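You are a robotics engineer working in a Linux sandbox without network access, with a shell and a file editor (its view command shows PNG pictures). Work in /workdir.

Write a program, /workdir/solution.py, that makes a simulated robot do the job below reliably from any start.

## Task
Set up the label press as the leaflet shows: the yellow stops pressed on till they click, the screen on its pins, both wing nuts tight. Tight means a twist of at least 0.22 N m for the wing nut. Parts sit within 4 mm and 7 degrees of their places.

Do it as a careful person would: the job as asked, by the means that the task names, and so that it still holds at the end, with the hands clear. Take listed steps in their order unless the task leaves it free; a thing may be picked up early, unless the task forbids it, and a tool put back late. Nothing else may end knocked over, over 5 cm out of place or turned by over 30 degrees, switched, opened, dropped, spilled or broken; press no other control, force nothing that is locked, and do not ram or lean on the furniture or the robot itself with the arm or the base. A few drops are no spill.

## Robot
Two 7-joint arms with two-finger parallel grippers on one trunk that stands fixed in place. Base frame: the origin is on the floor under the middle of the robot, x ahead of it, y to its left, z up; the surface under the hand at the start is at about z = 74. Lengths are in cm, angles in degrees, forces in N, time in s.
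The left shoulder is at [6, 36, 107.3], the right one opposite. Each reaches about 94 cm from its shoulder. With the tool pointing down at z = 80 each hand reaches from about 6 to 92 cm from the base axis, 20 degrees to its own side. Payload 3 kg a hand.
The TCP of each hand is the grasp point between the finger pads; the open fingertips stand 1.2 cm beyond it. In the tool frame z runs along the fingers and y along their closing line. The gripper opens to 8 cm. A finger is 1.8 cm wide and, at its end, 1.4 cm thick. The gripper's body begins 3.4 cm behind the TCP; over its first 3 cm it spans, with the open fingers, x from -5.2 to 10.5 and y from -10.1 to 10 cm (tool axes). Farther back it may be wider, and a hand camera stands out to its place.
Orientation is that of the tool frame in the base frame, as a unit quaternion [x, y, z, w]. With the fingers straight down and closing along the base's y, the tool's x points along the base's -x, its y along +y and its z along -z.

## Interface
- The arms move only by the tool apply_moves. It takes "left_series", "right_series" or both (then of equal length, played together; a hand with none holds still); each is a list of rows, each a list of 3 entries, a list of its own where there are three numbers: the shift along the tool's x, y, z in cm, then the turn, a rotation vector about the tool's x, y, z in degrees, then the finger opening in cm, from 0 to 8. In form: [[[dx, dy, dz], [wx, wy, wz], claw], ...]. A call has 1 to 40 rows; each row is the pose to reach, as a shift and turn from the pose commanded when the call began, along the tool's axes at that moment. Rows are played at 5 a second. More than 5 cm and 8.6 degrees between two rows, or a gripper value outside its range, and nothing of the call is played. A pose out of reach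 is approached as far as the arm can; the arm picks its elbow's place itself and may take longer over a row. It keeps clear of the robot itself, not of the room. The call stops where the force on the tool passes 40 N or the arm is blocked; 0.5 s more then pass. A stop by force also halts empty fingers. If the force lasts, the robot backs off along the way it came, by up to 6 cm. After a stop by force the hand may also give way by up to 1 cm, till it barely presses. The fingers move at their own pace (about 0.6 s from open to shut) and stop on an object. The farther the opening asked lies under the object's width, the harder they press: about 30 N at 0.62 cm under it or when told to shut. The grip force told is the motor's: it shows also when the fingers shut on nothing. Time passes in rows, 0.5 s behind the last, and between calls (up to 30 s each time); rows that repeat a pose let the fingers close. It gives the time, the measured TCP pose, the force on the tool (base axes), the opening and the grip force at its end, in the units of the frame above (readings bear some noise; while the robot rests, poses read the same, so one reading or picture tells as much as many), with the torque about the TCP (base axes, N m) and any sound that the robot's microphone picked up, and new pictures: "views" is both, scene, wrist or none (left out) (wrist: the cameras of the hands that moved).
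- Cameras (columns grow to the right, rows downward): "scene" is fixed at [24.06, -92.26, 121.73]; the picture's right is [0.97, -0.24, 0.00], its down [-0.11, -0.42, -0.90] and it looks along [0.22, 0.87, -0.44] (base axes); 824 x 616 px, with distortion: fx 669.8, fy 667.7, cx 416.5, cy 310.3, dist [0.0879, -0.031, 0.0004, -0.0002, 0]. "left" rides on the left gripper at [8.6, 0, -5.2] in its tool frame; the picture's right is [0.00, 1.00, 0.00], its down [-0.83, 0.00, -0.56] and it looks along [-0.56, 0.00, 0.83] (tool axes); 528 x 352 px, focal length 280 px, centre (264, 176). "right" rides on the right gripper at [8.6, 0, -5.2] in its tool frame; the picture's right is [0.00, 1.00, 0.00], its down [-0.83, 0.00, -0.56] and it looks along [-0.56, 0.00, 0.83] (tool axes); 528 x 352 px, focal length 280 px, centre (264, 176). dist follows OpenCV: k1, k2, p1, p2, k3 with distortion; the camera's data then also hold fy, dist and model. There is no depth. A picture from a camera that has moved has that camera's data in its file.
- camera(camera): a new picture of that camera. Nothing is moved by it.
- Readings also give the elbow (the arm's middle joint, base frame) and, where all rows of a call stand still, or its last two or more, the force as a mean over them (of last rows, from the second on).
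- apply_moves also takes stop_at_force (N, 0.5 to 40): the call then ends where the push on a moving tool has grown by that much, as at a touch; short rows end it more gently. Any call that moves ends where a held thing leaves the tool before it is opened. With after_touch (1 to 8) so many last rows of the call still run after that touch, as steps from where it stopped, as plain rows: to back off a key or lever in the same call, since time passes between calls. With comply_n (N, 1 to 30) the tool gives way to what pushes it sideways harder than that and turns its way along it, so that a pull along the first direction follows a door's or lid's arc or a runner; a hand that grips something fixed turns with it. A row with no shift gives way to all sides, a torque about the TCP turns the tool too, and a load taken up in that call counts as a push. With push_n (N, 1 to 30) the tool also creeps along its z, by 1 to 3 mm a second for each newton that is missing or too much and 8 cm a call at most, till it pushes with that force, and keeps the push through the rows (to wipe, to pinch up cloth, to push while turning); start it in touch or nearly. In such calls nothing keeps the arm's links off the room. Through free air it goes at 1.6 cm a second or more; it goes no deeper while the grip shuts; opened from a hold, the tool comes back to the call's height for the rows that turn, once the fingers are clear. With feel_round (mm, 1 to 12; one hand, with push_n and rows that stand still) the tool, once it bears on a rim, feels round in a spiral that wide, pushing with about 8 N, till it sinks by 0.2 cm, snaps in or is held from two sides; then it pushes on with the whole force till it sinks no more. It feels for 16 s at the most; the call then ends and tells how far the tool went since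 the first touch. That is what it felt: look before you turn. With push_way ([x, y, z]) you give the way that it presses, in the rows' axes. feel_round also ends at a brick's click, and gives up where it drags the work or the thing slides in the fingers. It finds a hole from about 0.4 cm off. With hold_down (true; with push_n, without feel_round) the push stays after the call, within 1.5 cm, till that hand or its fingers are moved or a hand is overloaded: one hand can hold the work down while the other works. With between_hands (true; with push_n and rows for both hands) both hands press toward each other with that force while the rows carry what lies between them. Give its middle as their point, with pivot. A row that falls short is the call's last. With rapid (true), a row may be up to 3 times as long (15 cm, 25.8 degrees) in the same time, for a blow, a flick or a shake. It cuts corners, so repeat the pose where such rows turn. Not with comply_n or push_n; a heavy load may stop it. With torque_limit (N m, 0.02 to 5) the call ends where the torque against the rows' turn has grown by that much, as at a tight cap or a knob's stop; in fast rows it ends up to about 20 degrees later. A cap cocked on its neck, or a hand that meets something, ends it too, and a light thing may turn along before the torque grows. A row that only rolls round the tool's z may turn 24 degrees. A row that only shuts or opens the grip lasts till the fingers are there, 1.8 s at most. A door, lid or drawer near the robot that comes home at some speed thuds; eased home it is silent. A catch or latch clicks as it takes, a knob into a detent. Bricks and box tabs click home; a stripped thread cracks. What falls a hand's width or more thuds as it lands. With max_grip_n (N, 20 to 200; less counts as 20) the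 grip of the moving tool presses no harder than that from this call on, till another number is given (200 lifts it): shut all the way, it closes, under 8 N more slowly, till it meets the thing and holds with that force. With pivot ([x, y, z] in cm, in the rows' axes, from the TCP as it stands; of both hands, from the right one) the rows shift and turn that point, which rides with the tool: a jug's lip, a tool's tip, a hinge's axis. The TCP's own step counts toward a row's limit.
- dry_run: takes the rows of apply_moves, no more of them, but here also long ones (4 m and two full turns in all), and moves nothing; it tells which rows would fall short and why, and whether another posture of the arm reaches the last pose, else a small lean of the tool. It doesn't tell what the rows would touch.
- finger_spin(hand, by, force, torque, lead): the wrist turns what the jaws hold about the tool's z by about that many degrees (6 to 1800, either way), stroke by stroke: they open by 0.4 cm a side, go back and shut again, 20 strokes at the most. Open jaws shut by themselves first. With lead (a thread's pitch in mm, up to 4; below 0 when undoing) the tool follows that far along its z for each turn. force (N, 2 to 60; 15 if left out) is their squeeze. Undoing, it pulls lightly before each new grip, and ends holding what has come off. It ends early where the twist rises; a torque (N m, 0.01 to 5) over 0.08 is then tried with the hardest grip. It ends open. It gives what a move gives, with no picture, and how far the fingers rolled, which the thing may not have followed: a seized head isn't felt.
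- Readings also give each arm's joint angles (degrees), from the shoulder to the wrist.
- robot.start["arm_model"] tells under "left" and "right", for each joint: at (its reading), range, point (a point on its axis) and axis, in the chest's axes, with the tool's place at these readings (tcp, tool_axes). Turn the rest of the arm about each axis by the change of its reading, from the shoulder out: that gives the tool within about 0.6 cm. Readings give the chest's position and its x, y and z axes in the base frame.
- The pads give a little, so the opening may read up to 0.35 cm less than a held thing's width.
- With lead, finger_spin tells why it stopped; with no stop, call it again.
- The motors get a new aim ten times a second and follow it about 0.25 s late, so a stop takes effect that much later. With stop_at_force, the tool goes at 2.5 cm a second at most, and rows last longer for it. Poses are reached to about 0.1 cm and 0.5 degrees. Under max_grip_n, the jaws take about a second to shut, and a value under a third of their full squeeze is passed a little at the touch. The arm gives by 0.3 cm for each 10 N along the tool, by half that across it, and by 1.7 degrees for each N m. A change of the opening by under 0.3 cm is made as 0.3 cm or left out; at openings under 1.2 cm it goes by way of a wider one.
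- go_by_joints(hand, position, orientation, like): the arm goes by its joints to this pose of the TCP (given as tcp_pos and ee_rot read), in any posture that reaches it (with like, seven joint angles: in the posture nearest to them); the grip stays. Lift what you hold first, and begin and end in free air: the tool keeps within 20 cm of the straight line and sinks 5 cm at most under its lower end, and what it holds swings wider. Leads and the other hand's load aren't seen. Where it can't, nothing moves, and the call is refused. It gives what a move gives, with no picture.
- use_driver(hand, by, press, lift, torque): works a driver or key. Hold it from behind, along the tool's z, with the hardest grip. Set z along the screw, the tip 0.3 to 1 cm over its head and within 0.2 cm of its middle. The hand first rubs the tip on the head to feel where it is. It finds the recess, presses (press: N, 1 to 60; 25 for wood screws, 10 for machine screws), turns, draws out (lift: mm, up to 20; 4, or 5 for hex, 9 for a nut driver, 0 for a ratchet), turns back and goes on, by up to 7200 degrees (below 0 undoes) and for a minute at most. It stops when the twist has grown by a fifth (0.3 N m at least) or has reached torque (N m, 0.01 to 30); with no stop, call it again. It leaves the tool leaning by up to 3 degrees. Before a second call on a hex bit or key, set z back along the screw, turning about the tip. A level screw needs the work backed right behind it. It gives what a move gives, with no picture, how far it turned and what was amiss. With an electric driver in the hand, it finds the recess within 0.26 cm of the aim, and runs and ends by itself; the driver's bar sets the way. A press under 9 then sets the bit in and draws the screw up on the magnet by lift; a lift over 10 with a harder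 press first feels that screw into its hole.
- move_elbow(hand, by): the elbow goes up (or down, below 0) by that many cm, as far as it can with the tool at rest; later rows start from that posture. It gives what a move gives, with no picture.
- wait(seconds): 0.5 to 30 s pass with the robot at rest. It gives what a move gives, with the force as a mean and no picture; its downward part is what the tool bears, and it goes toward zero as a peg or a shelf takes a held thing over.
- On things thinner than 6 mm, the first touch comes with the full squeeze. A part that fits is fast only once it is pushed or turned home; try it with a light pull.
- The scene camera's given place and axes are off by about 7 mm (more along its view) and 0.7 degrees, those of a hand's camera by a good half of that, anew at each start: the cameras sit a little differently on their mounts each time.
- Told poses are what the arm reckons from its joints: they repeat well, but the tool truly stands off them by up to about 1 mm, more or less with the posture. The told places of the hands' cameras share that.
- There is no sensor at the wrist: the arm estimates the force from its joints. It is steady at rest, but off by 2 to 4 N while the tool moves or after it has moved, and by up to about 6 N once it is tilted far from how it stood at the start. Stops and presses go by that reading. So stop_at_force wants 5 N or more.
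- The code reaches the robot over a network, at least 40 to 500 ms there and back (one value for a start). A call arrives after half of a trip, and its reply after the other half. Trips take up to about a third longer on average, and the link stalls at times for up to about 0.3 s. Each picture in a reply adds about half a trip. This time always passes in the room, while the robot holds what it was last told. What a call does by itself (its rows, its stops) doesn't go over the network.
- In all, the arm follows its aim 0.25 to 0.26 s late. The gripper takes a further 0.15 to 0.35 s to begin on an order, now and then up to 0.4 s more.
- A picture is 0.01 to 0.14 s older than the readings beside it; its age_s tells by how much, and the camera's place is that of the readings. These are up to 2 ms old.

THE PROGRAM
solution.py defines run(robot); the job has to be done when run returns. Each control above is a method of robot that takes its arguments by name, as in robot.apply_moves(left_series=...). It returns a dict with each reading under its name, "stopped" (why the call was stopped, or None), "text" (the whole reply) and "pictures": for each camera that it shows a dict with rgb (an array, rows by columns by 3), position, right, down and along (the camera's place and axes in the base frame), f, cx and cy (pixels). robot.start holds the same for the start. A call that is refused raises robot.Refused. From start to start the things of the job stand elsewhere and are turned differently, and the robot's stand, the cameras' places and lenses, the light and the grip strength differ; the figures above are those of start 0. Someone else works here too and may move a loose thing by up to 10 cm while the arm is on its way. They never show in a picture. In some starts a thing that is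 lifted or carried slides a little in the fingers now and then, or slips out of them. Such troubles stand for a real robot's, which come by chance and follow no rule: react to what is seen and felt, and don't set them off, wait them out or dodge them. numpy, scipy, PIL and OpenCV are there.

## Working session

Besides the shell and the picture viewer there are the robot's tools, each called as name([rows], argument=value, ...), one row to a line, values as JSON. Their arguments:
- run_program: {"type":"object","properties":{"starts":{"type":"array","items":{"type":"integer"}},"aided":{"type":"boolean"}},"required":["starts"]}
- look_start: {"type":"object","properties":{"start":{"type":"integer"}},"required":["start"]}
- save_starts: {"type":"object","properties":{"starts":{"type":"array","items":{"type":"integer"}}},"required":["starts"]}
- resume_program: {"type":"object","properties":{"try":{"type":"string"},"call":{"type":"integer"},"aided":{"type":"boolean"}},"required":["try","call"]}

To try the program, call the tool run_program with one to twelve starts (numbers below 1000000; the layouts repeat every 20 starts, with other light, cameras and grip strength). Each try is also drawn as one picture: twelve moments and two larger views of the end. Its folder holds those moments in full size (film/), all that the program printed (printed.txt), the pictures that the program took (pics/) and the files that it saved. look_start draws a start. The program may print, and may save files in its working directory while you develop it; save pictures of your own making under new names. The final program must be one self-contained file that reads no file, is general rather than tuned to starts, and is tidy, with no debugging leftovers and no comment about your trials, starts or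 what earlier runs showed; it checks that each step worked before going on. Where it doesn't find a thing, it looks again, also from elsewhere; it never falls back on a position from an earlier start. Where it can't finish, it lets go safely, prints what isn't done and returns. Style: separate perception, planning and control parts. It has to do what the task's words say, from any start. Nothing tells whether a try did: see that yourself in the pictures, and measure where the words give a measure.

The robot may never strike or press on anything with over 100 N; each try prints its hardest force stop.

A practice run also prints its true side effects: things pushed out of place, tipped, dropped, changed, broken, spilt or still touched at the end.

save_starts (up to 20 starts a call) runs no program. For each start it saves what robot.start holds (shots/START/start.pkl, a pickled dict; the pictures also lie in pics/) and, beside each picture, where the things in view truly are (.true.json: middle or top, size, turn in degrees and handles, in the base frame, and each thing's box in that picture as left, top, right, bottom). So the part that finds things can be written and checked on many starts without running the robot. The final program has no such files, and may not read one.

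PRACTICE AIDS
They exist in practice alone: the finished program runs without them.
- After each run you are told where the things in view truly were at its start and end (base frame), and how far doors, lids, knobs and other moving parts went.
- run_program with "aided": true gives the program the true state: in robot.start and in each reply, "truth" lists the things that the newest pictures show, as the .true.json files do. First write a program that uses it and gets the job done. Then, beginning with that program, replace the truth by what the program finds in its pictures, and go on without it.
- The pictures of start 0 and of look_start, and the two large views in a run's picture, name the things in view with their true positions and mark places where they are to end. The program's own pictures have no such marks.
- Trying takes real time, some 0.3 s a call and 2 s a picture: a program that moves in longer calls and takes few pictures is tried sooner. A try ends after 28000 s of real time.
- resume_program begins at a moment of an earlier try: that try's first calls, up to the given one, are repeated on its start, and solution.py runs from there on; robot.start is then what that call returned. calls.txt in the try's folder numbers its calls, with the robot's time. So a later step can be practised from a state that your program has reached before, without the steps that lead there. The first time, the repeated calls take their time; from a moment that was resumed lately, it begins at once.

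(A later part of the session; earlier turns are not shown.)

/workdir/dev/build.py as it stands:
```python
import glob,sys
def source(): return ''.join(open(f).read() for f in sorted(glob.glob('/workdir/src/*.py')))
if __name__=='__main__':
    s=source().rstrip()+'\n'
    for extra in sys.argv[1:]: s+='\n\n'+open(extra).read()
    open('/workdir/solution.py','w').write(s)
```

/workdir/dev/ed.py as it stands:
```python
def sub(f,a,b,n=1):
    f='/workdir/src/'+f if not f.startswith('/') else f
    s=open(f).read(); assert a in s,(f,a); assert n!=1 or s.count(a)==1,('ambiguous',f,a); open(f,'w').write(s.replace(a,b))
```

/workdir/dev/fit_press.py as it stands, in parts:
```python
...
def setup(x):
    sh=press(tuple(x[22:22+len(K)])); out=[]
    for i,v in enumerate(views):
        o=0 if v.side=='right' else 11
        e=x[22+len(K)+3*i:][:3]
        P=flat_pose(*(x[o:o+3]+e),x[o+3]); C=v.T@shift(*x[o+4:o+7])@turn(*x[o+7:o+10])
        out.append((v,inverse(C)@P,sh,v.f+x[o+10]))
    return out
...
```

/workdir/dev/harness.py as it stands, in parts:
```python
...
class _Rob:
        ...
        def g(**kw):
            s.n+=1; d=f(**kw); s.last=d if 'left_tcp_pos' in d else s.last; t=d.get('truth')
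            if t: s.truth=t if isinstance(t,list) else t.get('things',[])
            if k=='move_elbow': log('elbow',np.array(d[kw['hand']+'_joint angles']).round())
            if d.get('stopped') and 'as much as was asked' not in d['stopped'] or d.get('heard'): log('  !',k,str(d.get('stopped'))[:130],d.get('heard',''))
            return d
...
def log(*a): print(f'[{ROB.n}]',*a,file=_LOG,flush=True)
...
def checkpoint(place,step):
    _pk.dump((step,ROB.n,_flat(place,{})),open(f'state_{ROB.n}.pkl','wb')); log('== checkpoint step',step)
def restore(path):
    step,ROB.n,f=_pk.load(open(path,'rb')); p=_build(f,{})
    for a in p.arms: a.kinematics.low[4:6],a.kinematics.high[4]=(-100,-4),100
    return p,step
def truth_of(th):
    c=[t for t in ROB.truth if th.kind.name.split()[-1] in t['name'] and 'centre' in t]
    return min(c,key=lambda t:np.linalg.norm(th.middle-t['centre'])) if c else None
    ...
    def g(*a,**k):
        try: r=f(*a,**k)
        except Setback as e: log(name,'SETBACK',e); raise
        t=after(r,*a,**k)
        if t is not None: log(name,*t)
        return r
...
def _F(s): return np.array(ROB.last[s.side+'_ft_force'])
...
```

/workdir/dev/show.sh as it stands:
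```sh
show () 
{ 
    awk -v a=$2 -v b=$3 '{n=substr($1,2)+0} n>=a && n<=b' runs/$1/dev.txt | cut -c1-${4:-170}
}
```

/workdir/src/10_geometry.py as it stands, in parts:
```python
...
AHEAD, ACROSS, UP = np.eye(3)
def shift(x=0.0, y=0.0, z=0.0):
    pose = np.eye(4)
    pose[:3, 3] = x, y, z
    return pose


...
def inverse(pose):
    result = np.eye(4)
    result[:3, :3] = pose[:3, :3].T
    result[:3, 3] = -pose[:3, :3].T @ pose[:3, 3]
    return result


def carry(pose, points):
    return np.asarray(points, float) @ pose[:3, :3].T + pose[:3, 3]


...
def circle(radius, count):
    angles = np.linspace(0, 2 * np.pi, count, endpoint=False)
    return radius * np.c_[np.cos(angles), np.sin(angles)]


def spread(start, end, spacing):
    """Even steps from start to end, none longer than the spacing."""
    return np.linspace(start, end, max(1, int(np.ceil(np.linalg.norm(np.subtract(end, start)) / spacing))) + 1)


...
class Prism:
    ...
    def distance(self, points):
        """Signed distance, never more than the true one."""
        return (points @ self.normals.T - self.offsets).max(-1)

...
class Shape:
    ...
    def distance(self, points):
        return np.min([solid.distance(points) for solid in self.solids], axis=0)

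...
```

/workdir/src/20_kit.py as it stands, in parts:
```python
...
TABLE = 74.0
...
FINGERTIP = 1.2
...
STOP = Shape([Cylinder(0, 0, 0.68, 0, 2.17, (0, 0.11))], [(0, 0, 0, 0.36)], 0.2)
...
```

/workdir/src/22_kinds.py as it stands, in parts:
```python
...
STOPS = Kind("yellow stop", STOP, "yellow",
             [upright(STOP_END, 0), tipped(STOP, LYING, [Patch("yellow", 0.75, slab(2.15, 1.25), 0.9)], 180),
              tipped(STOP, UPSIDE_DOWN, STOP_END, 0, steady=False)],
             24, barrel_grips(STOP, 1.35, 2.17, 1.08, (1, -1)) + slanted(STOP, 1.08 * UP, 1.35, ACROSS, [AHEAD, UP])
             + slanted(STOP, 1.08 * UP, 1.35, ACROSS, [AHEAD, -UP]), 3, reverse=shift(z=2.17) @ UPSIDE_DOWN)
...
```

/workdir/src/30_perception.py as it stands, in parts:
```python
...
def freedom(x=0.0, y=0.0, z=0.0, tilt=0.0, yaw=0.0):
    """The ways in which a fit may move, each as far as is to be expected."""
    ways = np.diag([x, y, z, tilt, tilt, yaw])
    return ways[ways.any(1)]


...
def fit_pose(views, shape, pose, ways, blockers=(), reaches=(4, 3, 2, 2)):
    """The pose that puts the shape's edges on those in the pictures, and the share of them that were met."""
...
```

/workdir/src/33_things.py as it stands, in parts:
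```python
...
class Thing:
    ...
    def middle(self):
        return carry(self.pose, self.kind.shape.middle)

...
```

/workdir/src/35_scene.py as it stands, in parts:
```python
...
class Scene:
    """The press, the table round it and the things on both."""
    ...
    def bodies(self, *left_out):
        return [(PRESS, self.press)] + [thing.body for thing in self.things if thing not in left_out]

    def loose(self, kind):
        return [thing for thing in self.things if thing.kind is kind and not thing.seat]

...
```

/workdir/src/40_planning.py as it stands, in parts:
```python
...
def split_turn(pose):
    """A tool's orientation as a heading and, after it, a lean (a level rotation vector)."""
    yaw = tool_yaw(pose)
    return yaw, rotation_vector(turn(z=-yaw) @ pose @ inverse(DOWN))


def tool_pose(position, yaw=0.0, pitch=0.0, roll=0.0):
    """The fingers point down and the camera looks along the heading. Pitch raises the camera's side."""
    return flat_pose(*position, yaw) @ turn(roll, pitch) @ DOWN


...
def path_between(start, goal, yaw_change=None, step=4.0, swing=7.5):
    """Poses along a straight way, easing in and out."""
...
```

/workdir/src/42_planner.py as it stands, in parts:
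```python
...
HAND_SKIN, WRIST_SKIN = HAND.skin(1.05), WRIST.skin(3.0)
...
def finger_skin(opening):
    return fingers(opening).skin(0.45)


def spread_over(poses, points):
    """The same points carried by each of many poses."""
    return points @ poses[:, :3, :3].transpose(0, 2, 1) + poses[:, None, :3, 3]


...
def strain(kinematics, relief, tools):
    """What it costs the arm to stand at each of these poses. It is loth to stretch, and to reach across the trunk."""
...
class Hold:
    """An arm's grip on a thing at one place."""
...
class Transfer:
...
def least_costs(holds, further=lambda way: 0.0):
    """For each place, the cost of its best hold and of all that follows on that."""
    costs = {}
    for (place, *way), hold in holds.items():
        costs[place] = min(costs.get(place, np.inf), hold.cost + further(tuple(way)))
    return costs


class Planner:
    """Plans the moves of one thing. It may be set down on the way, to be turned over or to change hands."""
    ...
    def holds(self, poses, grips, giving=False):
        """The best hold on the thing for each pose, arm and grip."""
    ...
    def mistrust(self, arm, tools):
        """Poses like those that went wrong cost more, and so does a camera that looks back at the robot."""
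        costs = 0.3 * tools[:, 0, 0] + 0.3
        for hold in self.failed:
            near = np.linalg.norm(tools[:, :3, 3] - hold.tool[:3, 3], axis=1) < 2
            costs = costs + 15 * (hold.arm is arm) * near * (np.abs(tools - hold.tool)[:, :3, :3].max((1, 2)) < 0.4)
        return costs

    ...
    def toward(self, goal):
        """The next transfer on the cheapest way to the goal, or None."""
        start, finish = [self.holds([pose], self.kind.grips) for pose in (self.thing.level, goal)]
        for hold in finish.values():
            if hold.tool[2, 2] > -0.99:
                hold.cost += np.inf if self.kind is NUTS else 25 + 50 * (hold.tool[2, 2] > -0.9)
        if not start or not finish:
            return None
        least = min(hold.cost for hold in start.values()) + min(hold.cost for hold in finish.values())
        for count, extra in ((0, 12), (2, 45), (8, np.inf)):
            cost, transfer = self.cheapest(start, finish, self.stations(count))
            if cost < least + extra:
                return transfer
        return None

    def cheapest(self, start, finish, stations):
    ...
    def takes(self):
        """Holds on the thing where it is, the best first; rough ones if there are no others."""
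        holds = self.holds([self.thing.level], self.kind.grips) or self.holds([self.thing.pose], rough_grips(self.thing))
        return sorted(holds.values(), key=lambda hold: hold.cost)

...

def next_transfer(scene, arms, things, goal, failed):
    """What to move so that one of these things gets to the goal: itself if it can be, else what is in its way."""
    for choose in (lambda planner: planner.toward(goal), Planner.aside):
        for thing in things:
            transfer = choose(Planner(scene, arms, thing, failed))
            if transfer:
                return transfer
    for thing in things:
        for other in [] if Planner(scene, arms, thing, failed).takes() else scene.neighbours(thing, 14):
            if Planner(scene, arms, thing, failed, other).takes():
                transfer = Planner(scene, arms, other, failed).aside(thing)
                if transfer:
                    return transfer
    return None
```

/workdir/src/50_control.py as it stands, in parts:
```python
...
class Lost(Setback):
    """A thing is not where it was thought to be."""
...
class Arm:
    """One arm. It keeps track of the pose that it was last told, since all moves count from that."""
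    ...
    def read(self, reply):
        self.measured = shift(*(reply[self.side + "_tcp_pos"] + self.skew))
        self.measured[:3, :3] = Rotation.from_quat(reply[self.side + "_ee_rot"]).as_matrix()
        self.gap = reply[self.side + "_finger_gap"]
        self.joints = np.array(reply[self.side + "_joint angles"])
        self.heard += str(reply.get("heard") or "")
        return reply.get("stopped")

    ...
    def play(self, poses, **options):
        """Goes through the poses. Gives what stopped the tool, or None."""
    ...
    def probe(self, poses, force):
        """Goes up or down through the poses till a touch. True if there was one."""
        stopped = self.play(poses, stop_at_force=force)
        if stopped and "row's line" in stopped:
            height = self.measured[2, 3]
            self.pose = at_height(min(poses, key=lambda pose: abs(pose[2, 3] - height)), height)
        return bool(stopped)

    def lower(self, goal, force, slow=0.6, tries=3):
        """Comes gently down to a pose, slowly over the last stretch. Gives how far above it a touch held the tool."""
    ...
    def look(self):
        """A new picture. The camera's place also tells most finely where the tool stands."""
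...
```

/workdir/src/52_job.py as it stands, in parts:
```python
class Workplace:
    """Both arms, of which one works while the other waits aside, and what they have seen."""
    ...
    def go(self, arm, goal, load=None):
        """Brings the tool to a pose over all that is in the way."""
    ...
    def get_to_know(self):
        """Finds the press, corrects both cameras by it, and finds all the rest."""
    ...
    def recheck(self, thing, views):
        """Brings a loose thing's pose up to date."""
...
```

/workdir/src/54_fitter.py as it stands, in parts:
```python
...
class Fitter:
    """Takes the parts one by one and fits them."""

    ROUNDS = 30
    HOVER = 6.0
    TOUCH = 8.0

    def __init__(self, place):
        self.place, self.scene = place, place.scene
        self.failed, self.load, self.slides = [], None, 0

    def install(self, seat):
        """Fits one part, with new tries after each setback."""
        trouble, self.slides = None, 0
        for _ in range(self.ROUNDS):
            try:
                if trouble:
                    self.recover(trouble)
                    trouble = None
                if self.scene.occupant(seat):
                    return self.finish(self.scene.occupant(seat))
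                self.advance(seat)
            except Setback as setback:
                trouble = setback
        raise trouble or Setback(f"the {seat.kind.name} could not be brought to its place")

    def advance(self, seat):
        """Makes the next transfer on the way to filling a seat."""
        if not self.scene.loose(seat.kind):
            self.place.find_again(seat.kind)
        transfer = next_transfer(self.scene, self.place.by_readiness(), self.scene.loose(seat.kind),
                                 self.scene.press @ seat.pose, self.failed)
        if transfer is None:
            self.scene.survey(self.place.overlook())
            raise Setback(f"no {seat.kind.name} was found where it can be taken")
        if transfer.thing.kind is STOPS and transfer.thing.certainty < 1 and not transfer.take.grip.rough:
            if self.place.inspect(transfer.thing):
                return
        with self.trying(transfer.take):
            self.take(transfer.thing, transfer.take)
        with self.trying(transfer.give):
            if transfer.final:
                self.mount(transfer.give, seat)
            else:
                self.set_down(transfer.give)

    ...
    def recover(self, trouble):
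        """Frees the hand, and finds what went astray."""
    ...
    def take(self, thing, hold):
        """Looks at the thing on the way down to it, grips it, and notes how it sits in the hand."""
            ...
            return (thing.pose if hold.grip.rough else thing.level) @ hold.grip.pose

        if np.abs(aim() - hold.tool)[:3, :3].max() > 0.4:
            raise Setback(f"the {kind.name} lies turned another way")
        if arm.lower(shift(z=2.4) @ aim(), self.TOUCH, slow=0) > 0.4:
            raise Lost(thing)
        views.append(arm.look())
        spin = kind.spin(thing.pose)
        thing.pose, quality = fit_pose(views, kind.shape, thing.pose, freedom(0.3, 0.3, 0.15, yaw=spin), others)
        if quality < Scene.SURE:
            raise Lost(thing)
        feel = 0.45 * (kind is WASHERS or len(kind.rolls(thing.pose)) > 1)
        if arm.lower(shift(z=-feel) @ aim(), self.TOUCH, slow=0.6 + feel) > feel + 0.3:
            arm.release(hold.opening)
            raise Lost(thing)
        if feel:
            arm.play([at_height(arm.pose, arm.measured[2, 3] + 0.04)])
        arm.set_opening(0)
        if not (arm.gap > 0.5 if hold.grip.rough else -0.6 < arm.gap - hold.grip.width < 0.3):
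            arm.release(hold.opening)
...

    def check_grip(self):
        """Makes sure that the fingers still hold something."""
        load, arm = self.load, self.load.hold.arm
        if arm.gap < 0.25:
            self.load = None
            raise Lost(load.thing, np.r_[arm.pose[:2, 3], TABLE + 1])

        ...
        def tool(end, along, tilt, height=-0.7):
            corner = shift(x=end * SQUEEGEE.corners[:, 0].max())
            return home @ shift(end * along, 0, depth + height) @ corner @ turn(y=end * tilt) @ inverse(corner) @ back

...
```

```bash
cd /workdir && cp -r src /tmp/src_before_drag && cat > /tmp/e.py <<'E'
exec(open('/workdir/dev/ed.py').read())
sub('54_fitter.py','''        thing.pose, quality = fit_pose(views, kind.shape, thing.pose, freedom(0.3, 0.3, 0.15, yaw=spin), others)
        if quality < Scene.SURE:
            raise Lost(thing)
''','''        thing.pose = fit_pose(views, kind.shape, thing.pose, freedom(0.3, 0.3, 0.15, yaw=spin), others)[0]
        if fit_pose(views[1:], kind.shape, thing.pose, freedom(0.05, 0.05), others, (2,))[1] < 0.2:
            raise Lost(thing)
''')
sub('54_fitter.py','''    ROUNDS = 30
''','''    ROUNDS, SEARCHES = 30, 5
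''')
sub('54_fitter.py','''        trouble, self.slides = None, 0
        for _ in range(self.ROUNDS):
            try:
''','''        trouble, self.slides, overlooks = None, 0, self.place.overlooks
        for _ in range(self.ROUNDS):
            if self.place.overlooks - overlooks >= self.SEARCHES:
                break
            try:
''')
sub('54_fitter.py','''        if transfer.thing.kind is STOPS and transfer''','''        if transfer.take.grip is None:
            self.failed.append(transfer.take)
            self.drag(transfer)
        if transfer.thing.kind is STOPS and transfer''')
sub('54_fitter.py','''    def check_grip(self):''','''    def drag(self, transfer):
        """Presses a fingertip on a thing and draws it into the open, where it has to be found anew."""
        arm, start, end = transfer.take.arm, transfer.take.tool, transfer.give.tool
        way, over = end[:3, 3] - start[:3, 3], shift(z=Dragger.OVER)
        arm.opening = transfer.take.opening
        self.place.go(arm, shift(z=self.HOVER) @ end)
        self.place.recheck(transfer.thing, [arm.look()])
        if arm.lower(over @ end, self.TOUCH, slow=0) < 0.4 and not arm.probe(path_between(arm.pose, over @ start, step=0.4), self.TOUCH):
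            arm.lower(shift(z=-0.8) @ start, self.TOUCH, slow=Dragger.OVER + 0.8)
            arm.play(path_between(arm.pose, shift(*way) @ arm.pose, step=0.3), stop_at_force=25)
        arm.play(path_between(arm.pose, over @ arm.pose) + path_between(over @ arm.pose, shift(z=self.HOVER) @ end, step=1.0))
        raise Lost(transfer.thing, transfer.thing.middle + way)

    def check_grip(self):''')
sub('42_planner.py','''def next_transfer(''','''class Dragger(Planner):
    """Plans to draw a thing that cannot be gripped into the open, with a fingertip pressed on it. The finger may reach under things."""

    CELL, OVER = 0.3, 0.9
    LEANS = list(itertools.product((0, 25, -25), (0, 20, -20)))

    def __init__(self, *arguments):
        super().__init__(*arguments)
        self.low = np.r_[self.thing.middle[:2] - 16, TABLE - 1]
        grid = self.low + self.CELL * np.moveaxis(np.mgrid[:107, :107, :50], 0, 3)
        self.room = grid[..., 2] - TABLE
        for shape, pose in self.scene.bodies(self.thing) + self.scene.clutter:
            near = np.linalg.norm(grid - carry(pose, shape.middle), axis=3) < shape.radius + 1
            if near.any():
                self.room[near] = np.minimum(self.room[near], shape.distance(carry(inverse(pose), grid[near])))

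    def clearance(self, poses, points):
        cells = (spread_over(poses, points) - self.low) / self.CELL
        return ndimage.map_coordinates(self.room, np.moveaxis(cells, 2, 0), order=1, mode="nearest").min(1)

    def tightness(self, tools, opening):
        """What it costs the hand to be at each of these poses."""
        gaps = np.minimum(self.clearance(tools, finger_skin(opening)), self.clearance(tools, HAND_SKIN) - 0.25)
        return np.where(gaps > 0.12, 12 * np.maximum(0, 0.6 - gaps), np.inf)

    def ways(self):
        """Level shifts that nothing is in the way of, each with the cost of taking the thing after it."""
        skin, shifts = self.kind.shape.skin(0.3), []
        least = self.clearance(self.thing.pose[None], skin)[0] - 0.15
        for way, length in itertools.product(circle(1.0, 16), (2.5, 4.5, 6.5)):
            if self.clearance(np.array([shift(*way * part) @ self.thing.pose for part in spread(0, length, 0.4)]), skin).min() > least:
                shifts.append(shift(*way * length))
        costs = least_costs(self.holds([move @ self.thing.level for move in shifts], self.kind.grips))
        return [(move, min(costs.get(place, 60), 60) - np.linalg.norm(move[:3, 3])) for place, move in enumerate(shifts)]

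    def touches(self, opening):
        """Poses with a fingertip on the thing's top, and their costs."""
        skin = carry(self.thing.pose, self.kind.shape.skin(0.2))
        top = skin[skin[:, 2] > skin[:, 2].max() - 0.1]
        top = top[np.linalg.norm(top - top.mean(0), axis=1).argmin()]
        tips = [(x, side * (opening / 2 + 0.7) + y) for side in (1, -1) for x in (0, 0.5, -0.5) for y in (0, 0.4, -0.4)]
        options = [(tool_pose(top + 0.1 * UP, yaw, pitch, roll) @ shift(-x, -y, -FINGERTIP), 0.2 * np.hypot(pitch, roll) + 6 * abs(x))
                   for yaw in range(0, 360, 20) for pitch, roll in self.LEANS for x, y in tips]
        tools, costs = map(np.array, zip(*options))
        costs += self.tightness(tools, opening) + self.tightness(shift(z=self.OVER) @ tools, opening)
        return tools[np.isfinite(costs)], costs[np.isfinite(costs)]

    def plan(self):
        """A transfer without a grip, or None."""
        options, ways = [], sorted(self.ways(), key=lambda way: way[1])
        for opening, arm in itertools.product((0.0, 8.0), self.arms):
            tools, costs = self.touches(opening)
            if len(tools):
                costs = costs + strain(arm.kinematics, self.relief, tools) + self.mistrust(arm, tools)
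                options += [(costs[index] + extra, Hold(arm, None, tools[index], opening, costs[index]), move)
                            for index in np.argsort(costs)[:40] for move, extra in ways if np.isfinite(costs[index])]
        for _, hold, move in sorted(options, key=lambda option: option[0]):
            end = move @ hold.tool
            path = [shift(z=z) @ pose for pose in path_between(hold.tool, end, step=0.8) for z in (0, self.OVER)]
            if np.isfinite(self.tightness(np.array(path + [shift(z=z) @ end for z in (2, 3, 4, 6)]), hold.opening)).all():
                return Transfer(self.thing, hold, replace(hold, tool=end), False)
        return None


def next_transfer(''')
sub('42_planner.py','''                    return transfer
    return None
''','''                    return transfer
    return next(filter(None, (Dragger(scene, arms, thing, failed).plan() for thing in things)), None)
''')
E
python3 /tmp/e.py; cat > /tmp/l0.py <<'E'
import sys
sys.argv=['x']
exec(open('/workdir/dev/offplan.py').read().split("if __name__")[0])
sc,arms=setup(0)
th=sc.loose(STOPS)[2]
t=time.time(); d=Dragger(sc,arms,th,[]); print(time.time()-t)
print([(m[:2,3].round(1).tolist(),round(c)) for m,c in d.ways()],time.time()-t)
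for o in (0.,8.):
    T,c=d.touches(o); print(o,len(T),time.time()-t)
    for a in arms:
        if len(T):
            s=c+strain(a.kinematics,d.relief,T)
            for i in np.argsort(s)[:4]: print(a.side,T[i,:3,3],split_turn(T[i]),c[i],s[i])
r=d.plan(); print(time.time()-t); print(r and (r.take.arm.side,r.take.opening,r.take.tool[:3,3],split_turn(r.take.tool),r.give.tool[:3,3]))
E
python3 /tmp/l0.py
```

```text
1.5593442916870117
[([2.5, 0.0], 58), ([4.5, 0.0], 10), ([6.5, 0.0], 54), ([2.3, 1.0], 58), ([4.2, 1.7], 6), ([6.0, 2.5], 54), ([1.8, 1.8], 58), ([3.2, 3.2], 0), ([4.6, 4.6], 54), ([1.0, 2.3], 58), ([1.7, 4.2], 56), ([2.5, 6.0], 54), ([0.0, 2.5], 58), ([0.0, 4.5], 56), ([0.0, 6.5], 54), ([-0.0, -2.5], 58), ([-0.0, -4.5], 56), ([-0.0, -6.5], 54), ([1.0, -2.3], 58), ([1.7, -4.2], 56), ([2.5, -6.0], 54), ([1.8, -1.8], 58), ([3.2, -3.2], 56), ([4.6, -4.6], 54), ([2.3, -1.0], 58), ([4.2, -1.7], 8), ([6.0, -2.5], 54)] 1.9868724346160889
0.0 0 2.753998279571533
8.0 0 3.5039074420928955
6.871989727020264
None
```

```bash
cd /workdir && cat > /tmp/l0.py <<'E'
import sys
sys.argv=['x']
exec(open('/workdir/dev/offplan.py').read().split("if __name__")[0])
sc,arms=setup(0)
th=sc.loose(STOPS)[2]
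d=Dragger(sc,arms,th,[])
skin=carry(th.pose,STOP.skin(.2)); top=skin[skin[:,2]>skin[:,2].max()-.1]; print(top.min(0),top.max(0))
res=[]
for name,pt in (('mid',top.mean(0)),('end',top[top[:,0].argmax()]-(0.3,0.1,0))):
 for o in (0.,4.,8.):
  O=[(y,p,r,s,x,e) for y in range(0,360,10) for p in (0,15,25,35,-15,-25,-35) for r in (0,15,25,35) for s in (1,-1) for x in (0,.6,-.6) for e in (-.4,)]
  T=np.array([tool_pose(pt+.1*UP,y,p,r*s)@shift(-x,-(s2*(o/2+.7+e)),-FINGERTIP) for y,p,r,s,x,e in O for s2 in (1,-1)])
  O=[o_+(s2,) for o_ in O for s2 in (1,-1)]
  gf=np.minimum(d.clearance(T,finger_skin(o)),d.clearance(shift(z=.5)@T,finger_skin(o))); k=np.where(gf>0.05)[0]
  if not len(k): print(name,o,'none',gf.max()); continue
  gh=d.clearance(T[k],HAND_SKIN); g=np.minimum(gf[k],gh-.25); best=k[np.argsort(-g)[:300]]; g=np.sort(g)[::-1][:300]
  st=np.array([strain(a.kinematics,d.relief,T[best]) for a in arms])
  n=0
  for j,i in enumerate(best):
     if np.isfinite(st[:,j]).any() and n<6: n+=1; print(name,o,O[i],round(g[j],2),gf[i].round(2),st[:,j].round())
E
python3 /tmp/l0.py
```

```text
[57.502 -4.819 75.308] [59.726 -3.648 75.36 ]
mid 0.0 (90, -35, 0, 1, -0.6, -0.4, 1) -1.32 0.07 [inf  0.]
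mid 0.0 (90, -35, 0, -1, -0.6, -0.4, 1) -1.32 0.07 [inf  0.]
mid 0.0 (270, 35, 0, 1, 0.6, -0.4, -1) -1.32 0.07 [0. 0.]
mid 0.0 (270, 35, 0, -1, 0.6, -0.4, -1) -1.32 0.07 [0. 0.]
mid 4.0 (320, 35, 25, 1, 0.6, -0.4, -1) -0.94 0.16 [inf  0.]
mid 4.0 (140, -35, 25, -1, -0.6, -0.4, 1) -0.94 0.16 [inf  0.]
mid 4.0 (140, -35, 15, -1, -0.6, -0.4, 1) -1.1 0.22 [inf  0.]
mid 4.0 (320, 35, 15, 1, 0.6, -0.4, -1) -1.1 0.22 [inf  0.]
mid 4.0 (320, 25, 35, 1, 0.6, -0.4, -1) -1.12 0.13 [1. 0.]
mid 4.0 (140, -25, 35, -1, -0.6, -0.4, 1) -1.12 0.13 [1. 1.]
mid 8.0 (350, 25, 25, 1, 0.6, -0.4, -1) 0.24 0.24 [0. 0.]
mid 8.0 (350, 25, 35, 1, 0.6, -0.4, -1) 0.22 0.22 [inf  0.]
mid 8.0 (0, 25, 25, 1, 0.6, -0.4, -1) 0.22 0.22 [0. 0.]
mid 8.0 (0, 25, 35, 1, 0, -0.4, -1) 0.19 0.19 [inf  0.]
mid 8.0 (0, 15, 35, 1, 0, -0.4, -1) 0.12 0.21 [0. 0.]
mid 8.0 (0, 25, 35, 1, -0.6, -0.4, -1) 0.05 0.05 [inf  0.]
end 0.0 (90, -35, 0, 1, -0.6, -0.4, 1) -1.32 0.09 [inf  0.]
end 0.0 (90, -35, 0, 1, -0.6, -0.4, -1) -1.32 0.09 [inf  0.]
end 0.0 (90, -35, 0, -1, -0.6, -0.4, 1) -1.32 0.09 [inf  0.]
end 0.0 (90, -35, 0, -1, -0.6, -0.4, -1) -1.32 0.09 [inf  0.]
end 0.0 (270, 35, 0, 1, 0.6, -0.4, 1) -1.32 0.09 [0. 0.]
end 0.0 (270, 35, 0, 1, 0.6, -0.4, -1) -1.32 0.09 [0. 0.]
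end 4.0 (150, -35, 25, -1, -0.6, -0.4, 1) -0.6 0.14 [inf  0.]
end 4.0 (330, 35, 25, 1, 0.6, -0.4, -1) -0.6 0.14 [inf  0.]
end 4.0 (320, 35, 25, 1, 0, -0.4, -1) -0.7 0.07 [inf  0.]
end 4.0 (140, -35, 25, -1, 0, -0.4, 1) -0.7 0.07 [inf  0.]
end 4.0 (140, -25, 25, -1, -0.6, -0.4, 1) -0.8 0.26 [0. 0.]
end 4.0 (320, 25, 25, 1, 0.6, -0.4, -1) -0.8 0.26 [0. 0.]
end 8.0 (0, 15, 35, 1, 0.6, -0.4, -1) 0.37 0.37 [0. 0.]
end 8.0 (350, 15, 35, 1, 0.6, -0.4, -1) 0.37 0.37 [0. 0.]
end 8.0 (10, 15, 35, 1, 0.6, -0.4, -1) 0.33 0.37 [0. 0.]
end 8.0 (20, 15, 35, 1, 0.6, -0.4, -1) 0.28 0.3 [0. 0.]
end 8.0 (350, 25, 25, 1, 0.6, -0.4, -1) 0.26 0.26 [0. 0.]
end 8.0 (20, 15, 35, 1, 0, -0.4, -1) 0.23 0.24 [0. 0.]
```

```bash
cd /workdir && cat > /tmp/l0.py <<'E'
import sys
sys.argv=['x']
exec(open('/workdir/dev/offplan.py').read().split("if __name__")[0])
sc,arms=setup(0)
th=sc.loose(STOPS)[2]
d=Dragger(sc,arms,th,[])
skin=carry(th.pose,STOP.skin(.2)); top=skin[skin[:,2]>skin[:,2].max()-.1]
res=[]
for name,pt in (('mid',carry(th.pose,(0,0,1.08))+.68*UP),('end',carry(th.pose,(0,0,.4))+.68*UP),('end2',carry(th.pose,(0,0,1.8))+.68*UP)):
  print(name,pt)
  o=8.
  O=[(y,p,r,x) for y in range(0,360,10) for p in (0,10,20,-10,-20) for r in (25,35,42,50,-25,-35,-42,-50) for x in ((0,.6,-.6) if p==0 else (0,))]
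  T=[]
  for y,p,r,x in O:
      t=tool_pose((0,0,0),y,p,r); tips=np.array([(a,s*(o/2+1.4),FINGERTIP) for a in (-.9,.9) for s in (1,-1)]); z=carry(t,tips)[:,2]
      low=tips[z<z.min()+.05].mean(0)+(x,0,0); T.append(shift(*pt)@t@shift(*-low))
  T=np.array(T)
  gf=np.minimum(d.clearance(T,finger_skin(o)),d.clearance(shift(z=.4)@T,finger_skin(o))); k=np.where(gf>-0.3)[0]
  if not len(k): print(name,o,'none',gf.max()); continue
  gh=d.clearance(T[k],HAND_SKIN); g=np.minimum(gf[k],gh-.25); best=k[np.argsort(-g)[:300]]; g=np.sort(g)[::-1][:300]
  st=np.array([strain(a.kinematics,d.relief,T[best]) for a in arms])
  n=0
  for j,i in enumerate(best):
     if np.isfinite(st[:,j]).any() and n<6: n+=1; print(name,o,O[i],round(g[j],2),gf[i].round(2),st[:,j].round())
E
python3 /tmp/l0.py
```

```text
mid [58.618 -4.232 75.36 ]
mid 8.0 (190, 0, -50, 0.6) -0.01 -0.01 [ 0. inf]
mid 8.0 (10, 0, 50, -0.6) -0.01 -0.01 [0. 0.]
mid 8.0 (30, 0, 50, -0.6) -0.01 -0.01 [inf  0.]
mid 8.0 (190, 0, -50, 0) -0.01 -0.01 [ 0. inf]
mid 8.0 (190, 0, -50, -0.6) -0.01 -0.01 [ 0. inf]
mid 8.0 (0, 0, 50, 0.6) -0.01 -0.01 [0. 1.]
end [59.264 -4.02  75.36 ]
end 8.0 (190, 0, -50, 0.6) -0.01 -0.01 [ 0. inf]
end 8.0 (10, 0, 50, -0.6) -0.01 -0.01 [0. 0.]
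end 8.0 (10, 0, 50, 0.6) -0.01 -0.01 [0. 0.]
end 8.0 (0, 0, 50, 0.6) -0.01 -0.01 [0. 1.]
end 8.0 (190, 0, -50, 0) -0.01 -0.01 [ 0. inf]
end 8.0 (10, 0, 50, 0) -0.01 -0.01 [0. 0.]
end2 [57.934 -4.456 75.36 ]
end2 8.0 (10, 0, 50, 0.6) -0.01 -0.01 [0. 0.]
end2 8.0 (190, 0, -50, -0.6) -0.01 -0.01 [ 0. inf]
end2 8.0 (200, 0, -50, 0) -0.01 -0.01 [ 2. inf]
end2 8.0 (20, 0, 50, 0) -0.01 -0.01 [2. 0.]
end2 8.0 (40, 0, 50, -0.6) -0.01 -0.01 [inf  0.]
end2 8.0 (200, 0, -50, -0.6) -0.01 -0.01 [11. inf]
```

```bash
cd /workdir && cat > /tmp/e.py <<'E'
exec(open('/workdir/dev/ed.py').read())
import re
s=open('/workdir/src/42_planner.py').read()
a=s.index('    def touches(self, opening):'); b=s.index('def next_transfer(')
s=s[:a]+'''    def touches(self, opening):
        """Poses with a fingertip's end on the thing, and their costs."""
        skin, options = carry(self.thing.pose, self.kind.shape.skin(0.2)), []
        tips = [(x, side * (opening / 2 + 0.7) + y) for side in (1, -1) for x in (0, 0.5, -0.5) for y in (0, 0.4, -0.4)]
        for yaw, pitch, roll in itertools.product(range(0, 360, 15), (0, 20, -20), (0, 20, -20, 35, -35)):
            depths = skin @ tool_pose((0, 0, 0), yaw, pitch, roll)[:3, 2]
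            top = skin[depths < depths.min() + 0.15]
            tool = tool_pose(top[np.linalg.norm(top - top.mean(0), axis=1).argmin()], yaw, pitch, roll)
            options += [(tool @ shift(-x, -y, -FINGERTIP - 0.1), 0.4 * np.hypot(pitch, roll) + 6 * abs(x)) for x, y in tips]
        tools, costs = map(np.array, zip(*options))
        costs += self.tightness(tools, opening)
        return tools[np.isfinite(costs)], costs[np.isfinite(costs)]

    def plan(self):
        """A transfer without a grip, or None."""
        options, ways = [], self.ways()
        for opening in (0.0, 8.0):
            tools, own = self.touches(opening)
            for arm in self.arms if len(tools) else []:
                costs = own + strain(arm.kinematics, self.relief, tools) + self.mistrust(arm, tools)
                options += [(costs[index] + extra, Hold(arm, None, tools[index], opening, costs[index]), move)
                            for index in np.argsort(costs)[:40] for move, extra in ways if np.isfinite(costs[index])]
        for _, hold, move in sorted(options, key=lambda option: option[0]):
            path = path_between(hold.tool, move @ hold.tool, step=0.8)
            for end in (hold.tool, move @ hold.tool):
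                path += [end @ shift(z=-back) for back in (1, 2)] + [shift(z=up) @ end @ self.BACK for up in (0, 1, 2, 3, 5)]
            if np.isfinite(self.tightness(np.array(path), hold.opening)).all():
                return Transfer(self.thing, hold, replace(hold, tool=move @ hold.tool), False)
        return None


'''+s[b:]
s=s.replace('''    CELL, OVER = 0.3, 0.9
    LEANS = list(itertools.product((0, 25, -25), (0, 20, -20)))
''','''    CELL = 0.3
    BACK = shift(z=-3.0)
''')
open('/workdir/src/42_planner.py','w').write(s)
s=open('/workdir/src/54_fitter.py').read()
a=s.index('        way, over = end'); b=s.index('    def check_grip(self):')
s=s[:a]+'''        way, arm.opening = end[:3, 3] - start[:3, 3], transfer.take.opening
        self.place.go(arm, shift(z=self.HOVER) @ start @ Dragger.BACK)
        if arm.lower(start @ Dragger.BACK, self.TOUCH, slow=0) < 0.4:
            arm.probe(path_between(arm.pose, start @ shift(z=0.8), step=0.2), self.TOUCH)
            arm.play([arm.pose] * 4 + path_between(arm.pose, shift(*way) @ arm.pose, step=0.3), push_n=self.TOUCH)
            arm.pose = arm.measured.copy()
            arm.move(arm.pose @ Dragger.BACK, step=1.0)
        raise Lost(transfer.thing, transfer.thing.middle + way)

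'''+s[b:]
open('/workdir/src/54_fitter.py','w').write(s)
E
python3 /tmp/e.py; cat > /tmp/l0.py <<'E'
import sys
sys.argv=['x']
exec(open('/workdir/dev/offplan.py').read().split("if __name__")[0])
sc,arms=setup(0)
th=sc.loose(STOPS)[2]
t=time.time(); d=Dragger(sc,arms,th,[]); print(time.time()-t)
for o in (0.,8.):
    T,c=d.touches(o); print(o,len(T),time.time()-t)
    for a in arms:
        if len(T):
            s=c+strain(a.kinematics,d.relief,T)
            for i in np.argsort(s)[:4]: print(a.side,T[i,:3,3],split_turn(T[i]),c[i],s[i])
r=d.plan(); print(time.time()-t); print(r and (r.take.arm.side,r.take.opening,r.take.tool[:3,3],split_turn(r.take.tool),r.give.tool[:3,3]))
E
python3 /tmp/l0.py
```

```text
1.6409292221069336
0.0 0 2.5955283641815186
8.0 32 3.4627811908721924
left [60.231 -0.596 77.894] (np.float64(-1.2684284486865263e-15), array([20., 20.,  0.])) 16.757770799120582 16.757770799120582
left [61.262 -1.219 77.653] (np.float64(-14.999999999999996), array([20., 20.,  0.])) 17.10952681163917 17.10952681163917
left [60.701 -0.566 77.726] (np.float64(-1.2684284486865263e-15), array([20., 20.,  0.])) 18.844782633401312 18.844782633401312
left [61.383 -0.862 77.787] (np.float64(-14.999999999999996), array([20., 20.,  0.])) 19.322500771472285 19.322500771472285
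right [60.231 -0.596 77.894] (np.float64(-1.2684284486865263e-15), array([20., 20.,  0.])) 16.757770799120582 16.757770799120582
right [61.262 -1.219 77.653] (np.float64(-14.999999999999996), array([20., 20.,  0.])) 17.10952681163917 17.10952681163917
right [60.318 -1.346 78.792] (np.float64(-2.2556602206562818e-15), array([35., 20.,  0.])) 17.172257710389246 17.172257710389246
right [60.701 -0.566 77.726] (np.float64(-1.2684284486865263e-15), array([20., 20.,  0.])) 18.844782633401312 18.844782633401312
6.416204214096069
('right', 8.0, array([60.318, -1.346, 78.792]), (np.float64(-2.2556602206562818e-15), array([35., 20.,  0.])), array([60.318, -7.846, 78.792]))
```

```bash
cd /workdir && cat >> /tmp/l0.py <<'E'
print([(m[:2,3].round(1).tolist(),round(c)) for m,c in d.ways() if c<40])
for i in np.argsort(c)[:6]:
  for mv in (shift(4.5,0),shift(4.2,-1.7)):
    path=path_between(T[i],mv@T[i],step=.8)
    for end in (T[i],mv@T[i]): path+=[end@shift(z=-b) for b in (1,2)]+[shift(z=up)@end@d.BACK for up in (0,1,2,3,5)]
    print(np.round(split_turn(T[i])[1]),d.tightness(np.array(path),8.).round())
E
python3 /tmp/l0.py | tail -13
```

```text
[([4.5, 0.0], 10), ([4.2, 1.7], 6), ([3.2, 3.2], 0), ([4.2, -1.7], 8)]
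[20. 20.  0.] [ 5.  5.  5.  3. inf inf inf inf inf inf inf  4.  0.  0.  0. inf inf inf inf inf inf inf]
[20. 20.  0.] [ 5.  3.  1.  1. inf inf inf inf inf inf inf  4.  0.  0.  0. inf inf inf inf inf  4.  4.]
[20. 20.  0.] [ 3.  3.  3. inf inf inf inf inf  6. inf  6.  3.  0.  0.  0. inf inf inf inf inf inf inf]
[20. 20.  0.] [ 2.  1.  1. inf inf inf inf inf  6. inf  6.  3.  0.  0.  0. inf inf inf inf inf inf inf]
[35. 20.  0.] [ 1.  1.  1.  2. inf inf inf inf  4.  3.  3.  3.  0.  0.  0. inf inf inf inf inf inf inf]
[35. 20.  0.] [ 1.  1.  1.  1. inf inf inf inf  4.  3.  3.  3.  0.  0.  0. inf inf inf inf inf  3.  3.]
[35. 20.  0.] [ 2.  2.  2.  5. inf inf inf inf  3.  3.  3.  4.  0.  0.  0. inf inf inf inf inf inf inf]
[35. 20.  0.] [ 2.  2.  2.  3. inf inf inf inf  3.  3.  3.  4.  0.  0.  0. inf inf inf inf inf inf inf]
[20. 20.  0.] [ 5.  5.  1. inf inf inf inf inf inf inf inf  4.  0.  0.  0. inf inf inf inf inf inf inf]
[20. 20.  0.] [ 4.  3.  0. inf inf inf inf inf inf inf inf  4.  0.  0.  0. inf inf inf inf inf inf inf]
[35. 20.  0.] [ 2.  2.  1.  3. inf inf inf inf inf inf inf  4.  0.  0.  0. inf inf inf inf inf inf inf]
[35. 20.  0.] [ 1.  0.  0.  1. inf inf inf inf inf inf inf  4.  0.  0.  0. inf inf inf inf inf inf inf]
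```

```bash
cd /workdir && cat > dev/x_drag.py <<'E'
def run(robot):
    robot=start(robot)
    if _os.path.exists('/workdir/dev/resume.txt'): place,_=restore(open('/workdir/dev/resume.txt').read().strip())
    else:
        place=Workplace(robot); place.get_to_know(); checkpoint(place,0)
    f=Fitter(place); sc=place.scene
    def under(): return max(sc.loose(STOPS),key=lambda t:t.middle[0])
    ways=Dragger.ways
    mode=open('/workdir/dev/mode.txt').read().split()
    Dragger.ways=lambda s:[(shift(float(mode[0]),float(mode[1])),0)]
    for n in range(2):
        th=under(); log('stop at',carry(inverse(sc.press),th.middle),(inverse(sc.press)@th.pose)[:3,2], (truth_of(th) or {}).get('centre'),th.middle)
        if Planner(sc,place.arms,th).takes(): log('takes'); break
        tr=Dragger(sc,place.arms,th,f.failed).plan()
        if not tr: log('no drag'); break
        log('drag',tr.take.arm.side,tr.take.tool[:3,3],split_turn(tr.take.tool),tr.take.opening,tr.give.tool[:3,3]-tr.take.tool[:3,3])
        try: f.drag(tr)
        except Lost as e: f.recover(e)
        Dragger.ways=ways
    th=under(); log('stop at',carry(inverse(sc.press),th.middle),(inverse(sc.press)@th.pose)[:3,2])
def _play(f):
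    def g(s,poses,**k):
        r=f(s,poses,**k)
        if k: log('play',k,len(poses),'goal',poses[-1][:3,3],'at',s.measured[:3,3],'F',_F(s),r and r[:60])
        return r
    return g
Arm.play=_play(Arm.play)
E
echo "2.3 0" > dev/mode.txt; python3 dev/build.py dev/harness.py dev/x_drag.py
```

```text
(no output)
```

run_program(starts=[0], aided=true)

```text
start 0: the program ran to its end; ended at 297 s after 110 calls; force stops 0; side effects: none; picture: runs/029_start0/film.png
truly, at the start (base frame, cm): white platen middle [53.4, 44.8, 75.0], turned 48.0 degrees; rubber screen rest middle [28.2, -19.6, 75.1], turned 96.0 degrees; rubber screen rest middle [30.8, -24.5, 75.1], turned -11.0 degrees; printing screen middle [49.6, 24.0, 75.0], turned -89.0 degrees; clamp bar middle [60.7, -26.2, 75.5], turned -91.0 degrees; thick washer middle [59.0, -37.4, 75.3], turned -91.0 degrees; counterweight middle [35.6, 23.4, 74.6], turned -146.0 degrees; thick washer middle [58.9, -42.8, 75.3], turned -91.0 degrees; counterweight middle [27.4, 22.7, 74.6], turned -141.0 degrees; squeegee middle [43.8, -30.6, 77.0], turned 18.0 degrees; ink pot middle [59.9, 12.1, 76.8], turned -179.0 degrees; yellow lay stop middle [58.6, -4.4, 74.7], turned -72.0 degrees; yellow lay stop middle [29.7, -13.3, 74.7], turned -126.0 degrees; yellow lay stop middle [29.8, -6.6, 74.7], turned 64.0 degrees; wing nut middle [29.1, 4.0, 74.7], turned -63.0 degrees; wing nut middle [31.8, -45.5, 74.7], turned -65.0 degrees
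truly, at the end (base frame, cm): white platen middle [53.4, 44.8, 75.0], turned 48.0 degrees; rubber screen rest middle [28.2, -19.6, 75.1], turned 96.0 degrees; rubber screen rest middle [30.8, -24.5, 75.1], turned -11.0 degrees; printing screen middle [49.6, 24.0, 75.0], turned -89.0 degrees; clamp bar middle [60.7, -26.2, 75.5], turned -91.0 degrees; thick washer middle [59.0, -37.4, 75.3], turned -91.0 degrees; counterweight middle [35.6, 23.4, 74.6], turned -146.0 degrees; thick washer middle [58.9, -42.8, 75.3], turned -91.0 degrees; counterweight middle [27.4, 22.7, 74.6], turned -141.0 degrees; squeegee middle [43.8, -30.6, 77.0], turned 18.0 degrees; ink pot middle [59.9, 12.1, 76.8], turned -179.0 degrees; yellow lay stop middle [58.6, -4.6, 74.7], turned -65.0 degrees; yellow lay stop middle [29.7, -13.3, 74.7], turned -126.0 degrees; yellow lay stop middle [29.8, -6.6, 74.7], turned 64.0 degrees; wing nut middle [29.1, 4.0, 74.7], turned -63.0 degrees; wing nut middle [31.8, -45.5, 74.7], turned -65.0 degrees
truly, parts that move: hinged press rail turns from 0 (shut) to 35 (open) degrees: -0 at the start, -0 to -0 on the way, -0 at the end
```

```bash
cd /workdir; . dev/show.sh; show 029_start0 40 120 200; ls runs/029_start0
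```

```text
[41] adjust right [-0.11  0.42  0.13 -0.39  0.06  0.12]
[54] adjust left [ 0.09 -0.18 -0.27  0.09 -0.05  0.21]
[54] == checkpoint step 0
[54] stop at [16.64 -1.34  0.68] [0.95 0.3  0.  ] [29.8, -6.6, 74.7] [58.62 -4.2  74.68]
[54] drag right [60.29 -1.22 78.87] (np.float64(-2.2556602206562818e-15), array([35., 20.,  0.])) 8.0 [2.3 0.  0. ]
[54] cramped UNWIND left [48.6 -2.4 88.9] yaw -170 pitch -0 [   2.   25.   41.  121.  -24.   42. -111.] [  42.   19.    0.  122.    0.   39. -128.]
[59] play {'stop_at_force': 8.0} 17 goal [61.25 -2.9  81.15] at [61.26 -2.93 81.19] F [2.5 1.2 0.7] None
[60] play {'stop_at_force': 8.0} 22 goal [60.03 -0.77 78.26] at [60.25 -0.98 78.79] F [ 1.7 -0.3  1.1] stopped in row 22 (right hand): the force on the tool change
[61] play {'push_n': 8.0} 14 goal [62.58 -1.2  78.79] at [61.95 -0.62 78.15] F [-7.7 -2.8 12.2] None
[65] cramped UNWIND right [60.3 -4.5 96.6] yaw -180 pitch 26 [ -20.   22.   52.  121.  -59.   33. -106.] [  35.   14.   -5.  124.  -30.   21. -124.]
[72] look_near yellow stop [60.92 -4.2  74.68] False [array([29.8 , -6.5 , 74.68]), array([ 29.7 , -13.21,  74.68])]
[74] cramped UNWIND right [ 39.8 -56.  102.7] yaw 20 pitch 22 [ 42. -30. -61. 137. -37.  83. -18.] [-24. -14.  -0. 139. -16.  72. -36.]
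[84] cramped UNWIND right [ 40.   -8.  102.4] yaw 20 pitch 22 [ -0.  -3.  37. 126.   8.  78.  13.] [ 37.  -3.   0. 126.   6.  78.  14.]
[101] overlook
[101] stop at [17.47 -0.62  0.68] [0.85 0.52 0.  ] [29.8, -6.6, 74.7] [59.45 -3.48 74.68]
[101] drag left [60.55 -6.73 77.78] (np.float64(-14.999999999999993), array([-20.,  20.,  -0.])) 8.0 [ 0.  -6.5  0. ]
[103] play {'stop_at_force': 8.0} 17 goal [61.79 -6.02 80.42] at [61.79 -6.07 80.38] F [-0.9  0.1 -2.1] None
[104] play {'stop_at_force': 8.0} 22 goal [60.23 -6.92 77.07] at [60.45 -6.84 77.59] F [-0.4 -1.1  1. ] stopped in row 21 (left hand): the force on the tool changed
[105] play {'push_n': 8.0} 28 goal [ 60.46 -13.28  77.59] at [ 60.23 -13.29  77.15] F [1.2 6.1 6.9] None
[110] look_near yellow stop [59.45 -9.98 74.68] True [array([29.81, -6.48, 74.68]), array([ 29.68, -13.19,  74.68]), array([58.66, -4.42, 74.68])]
[110] stop at [16.68 -1.55  0.68] [0.91 0.42 0.  ]
calls.txt
dev.txt
film
film.png
pics
printed.txt
solution.py
state_54.pkl
```

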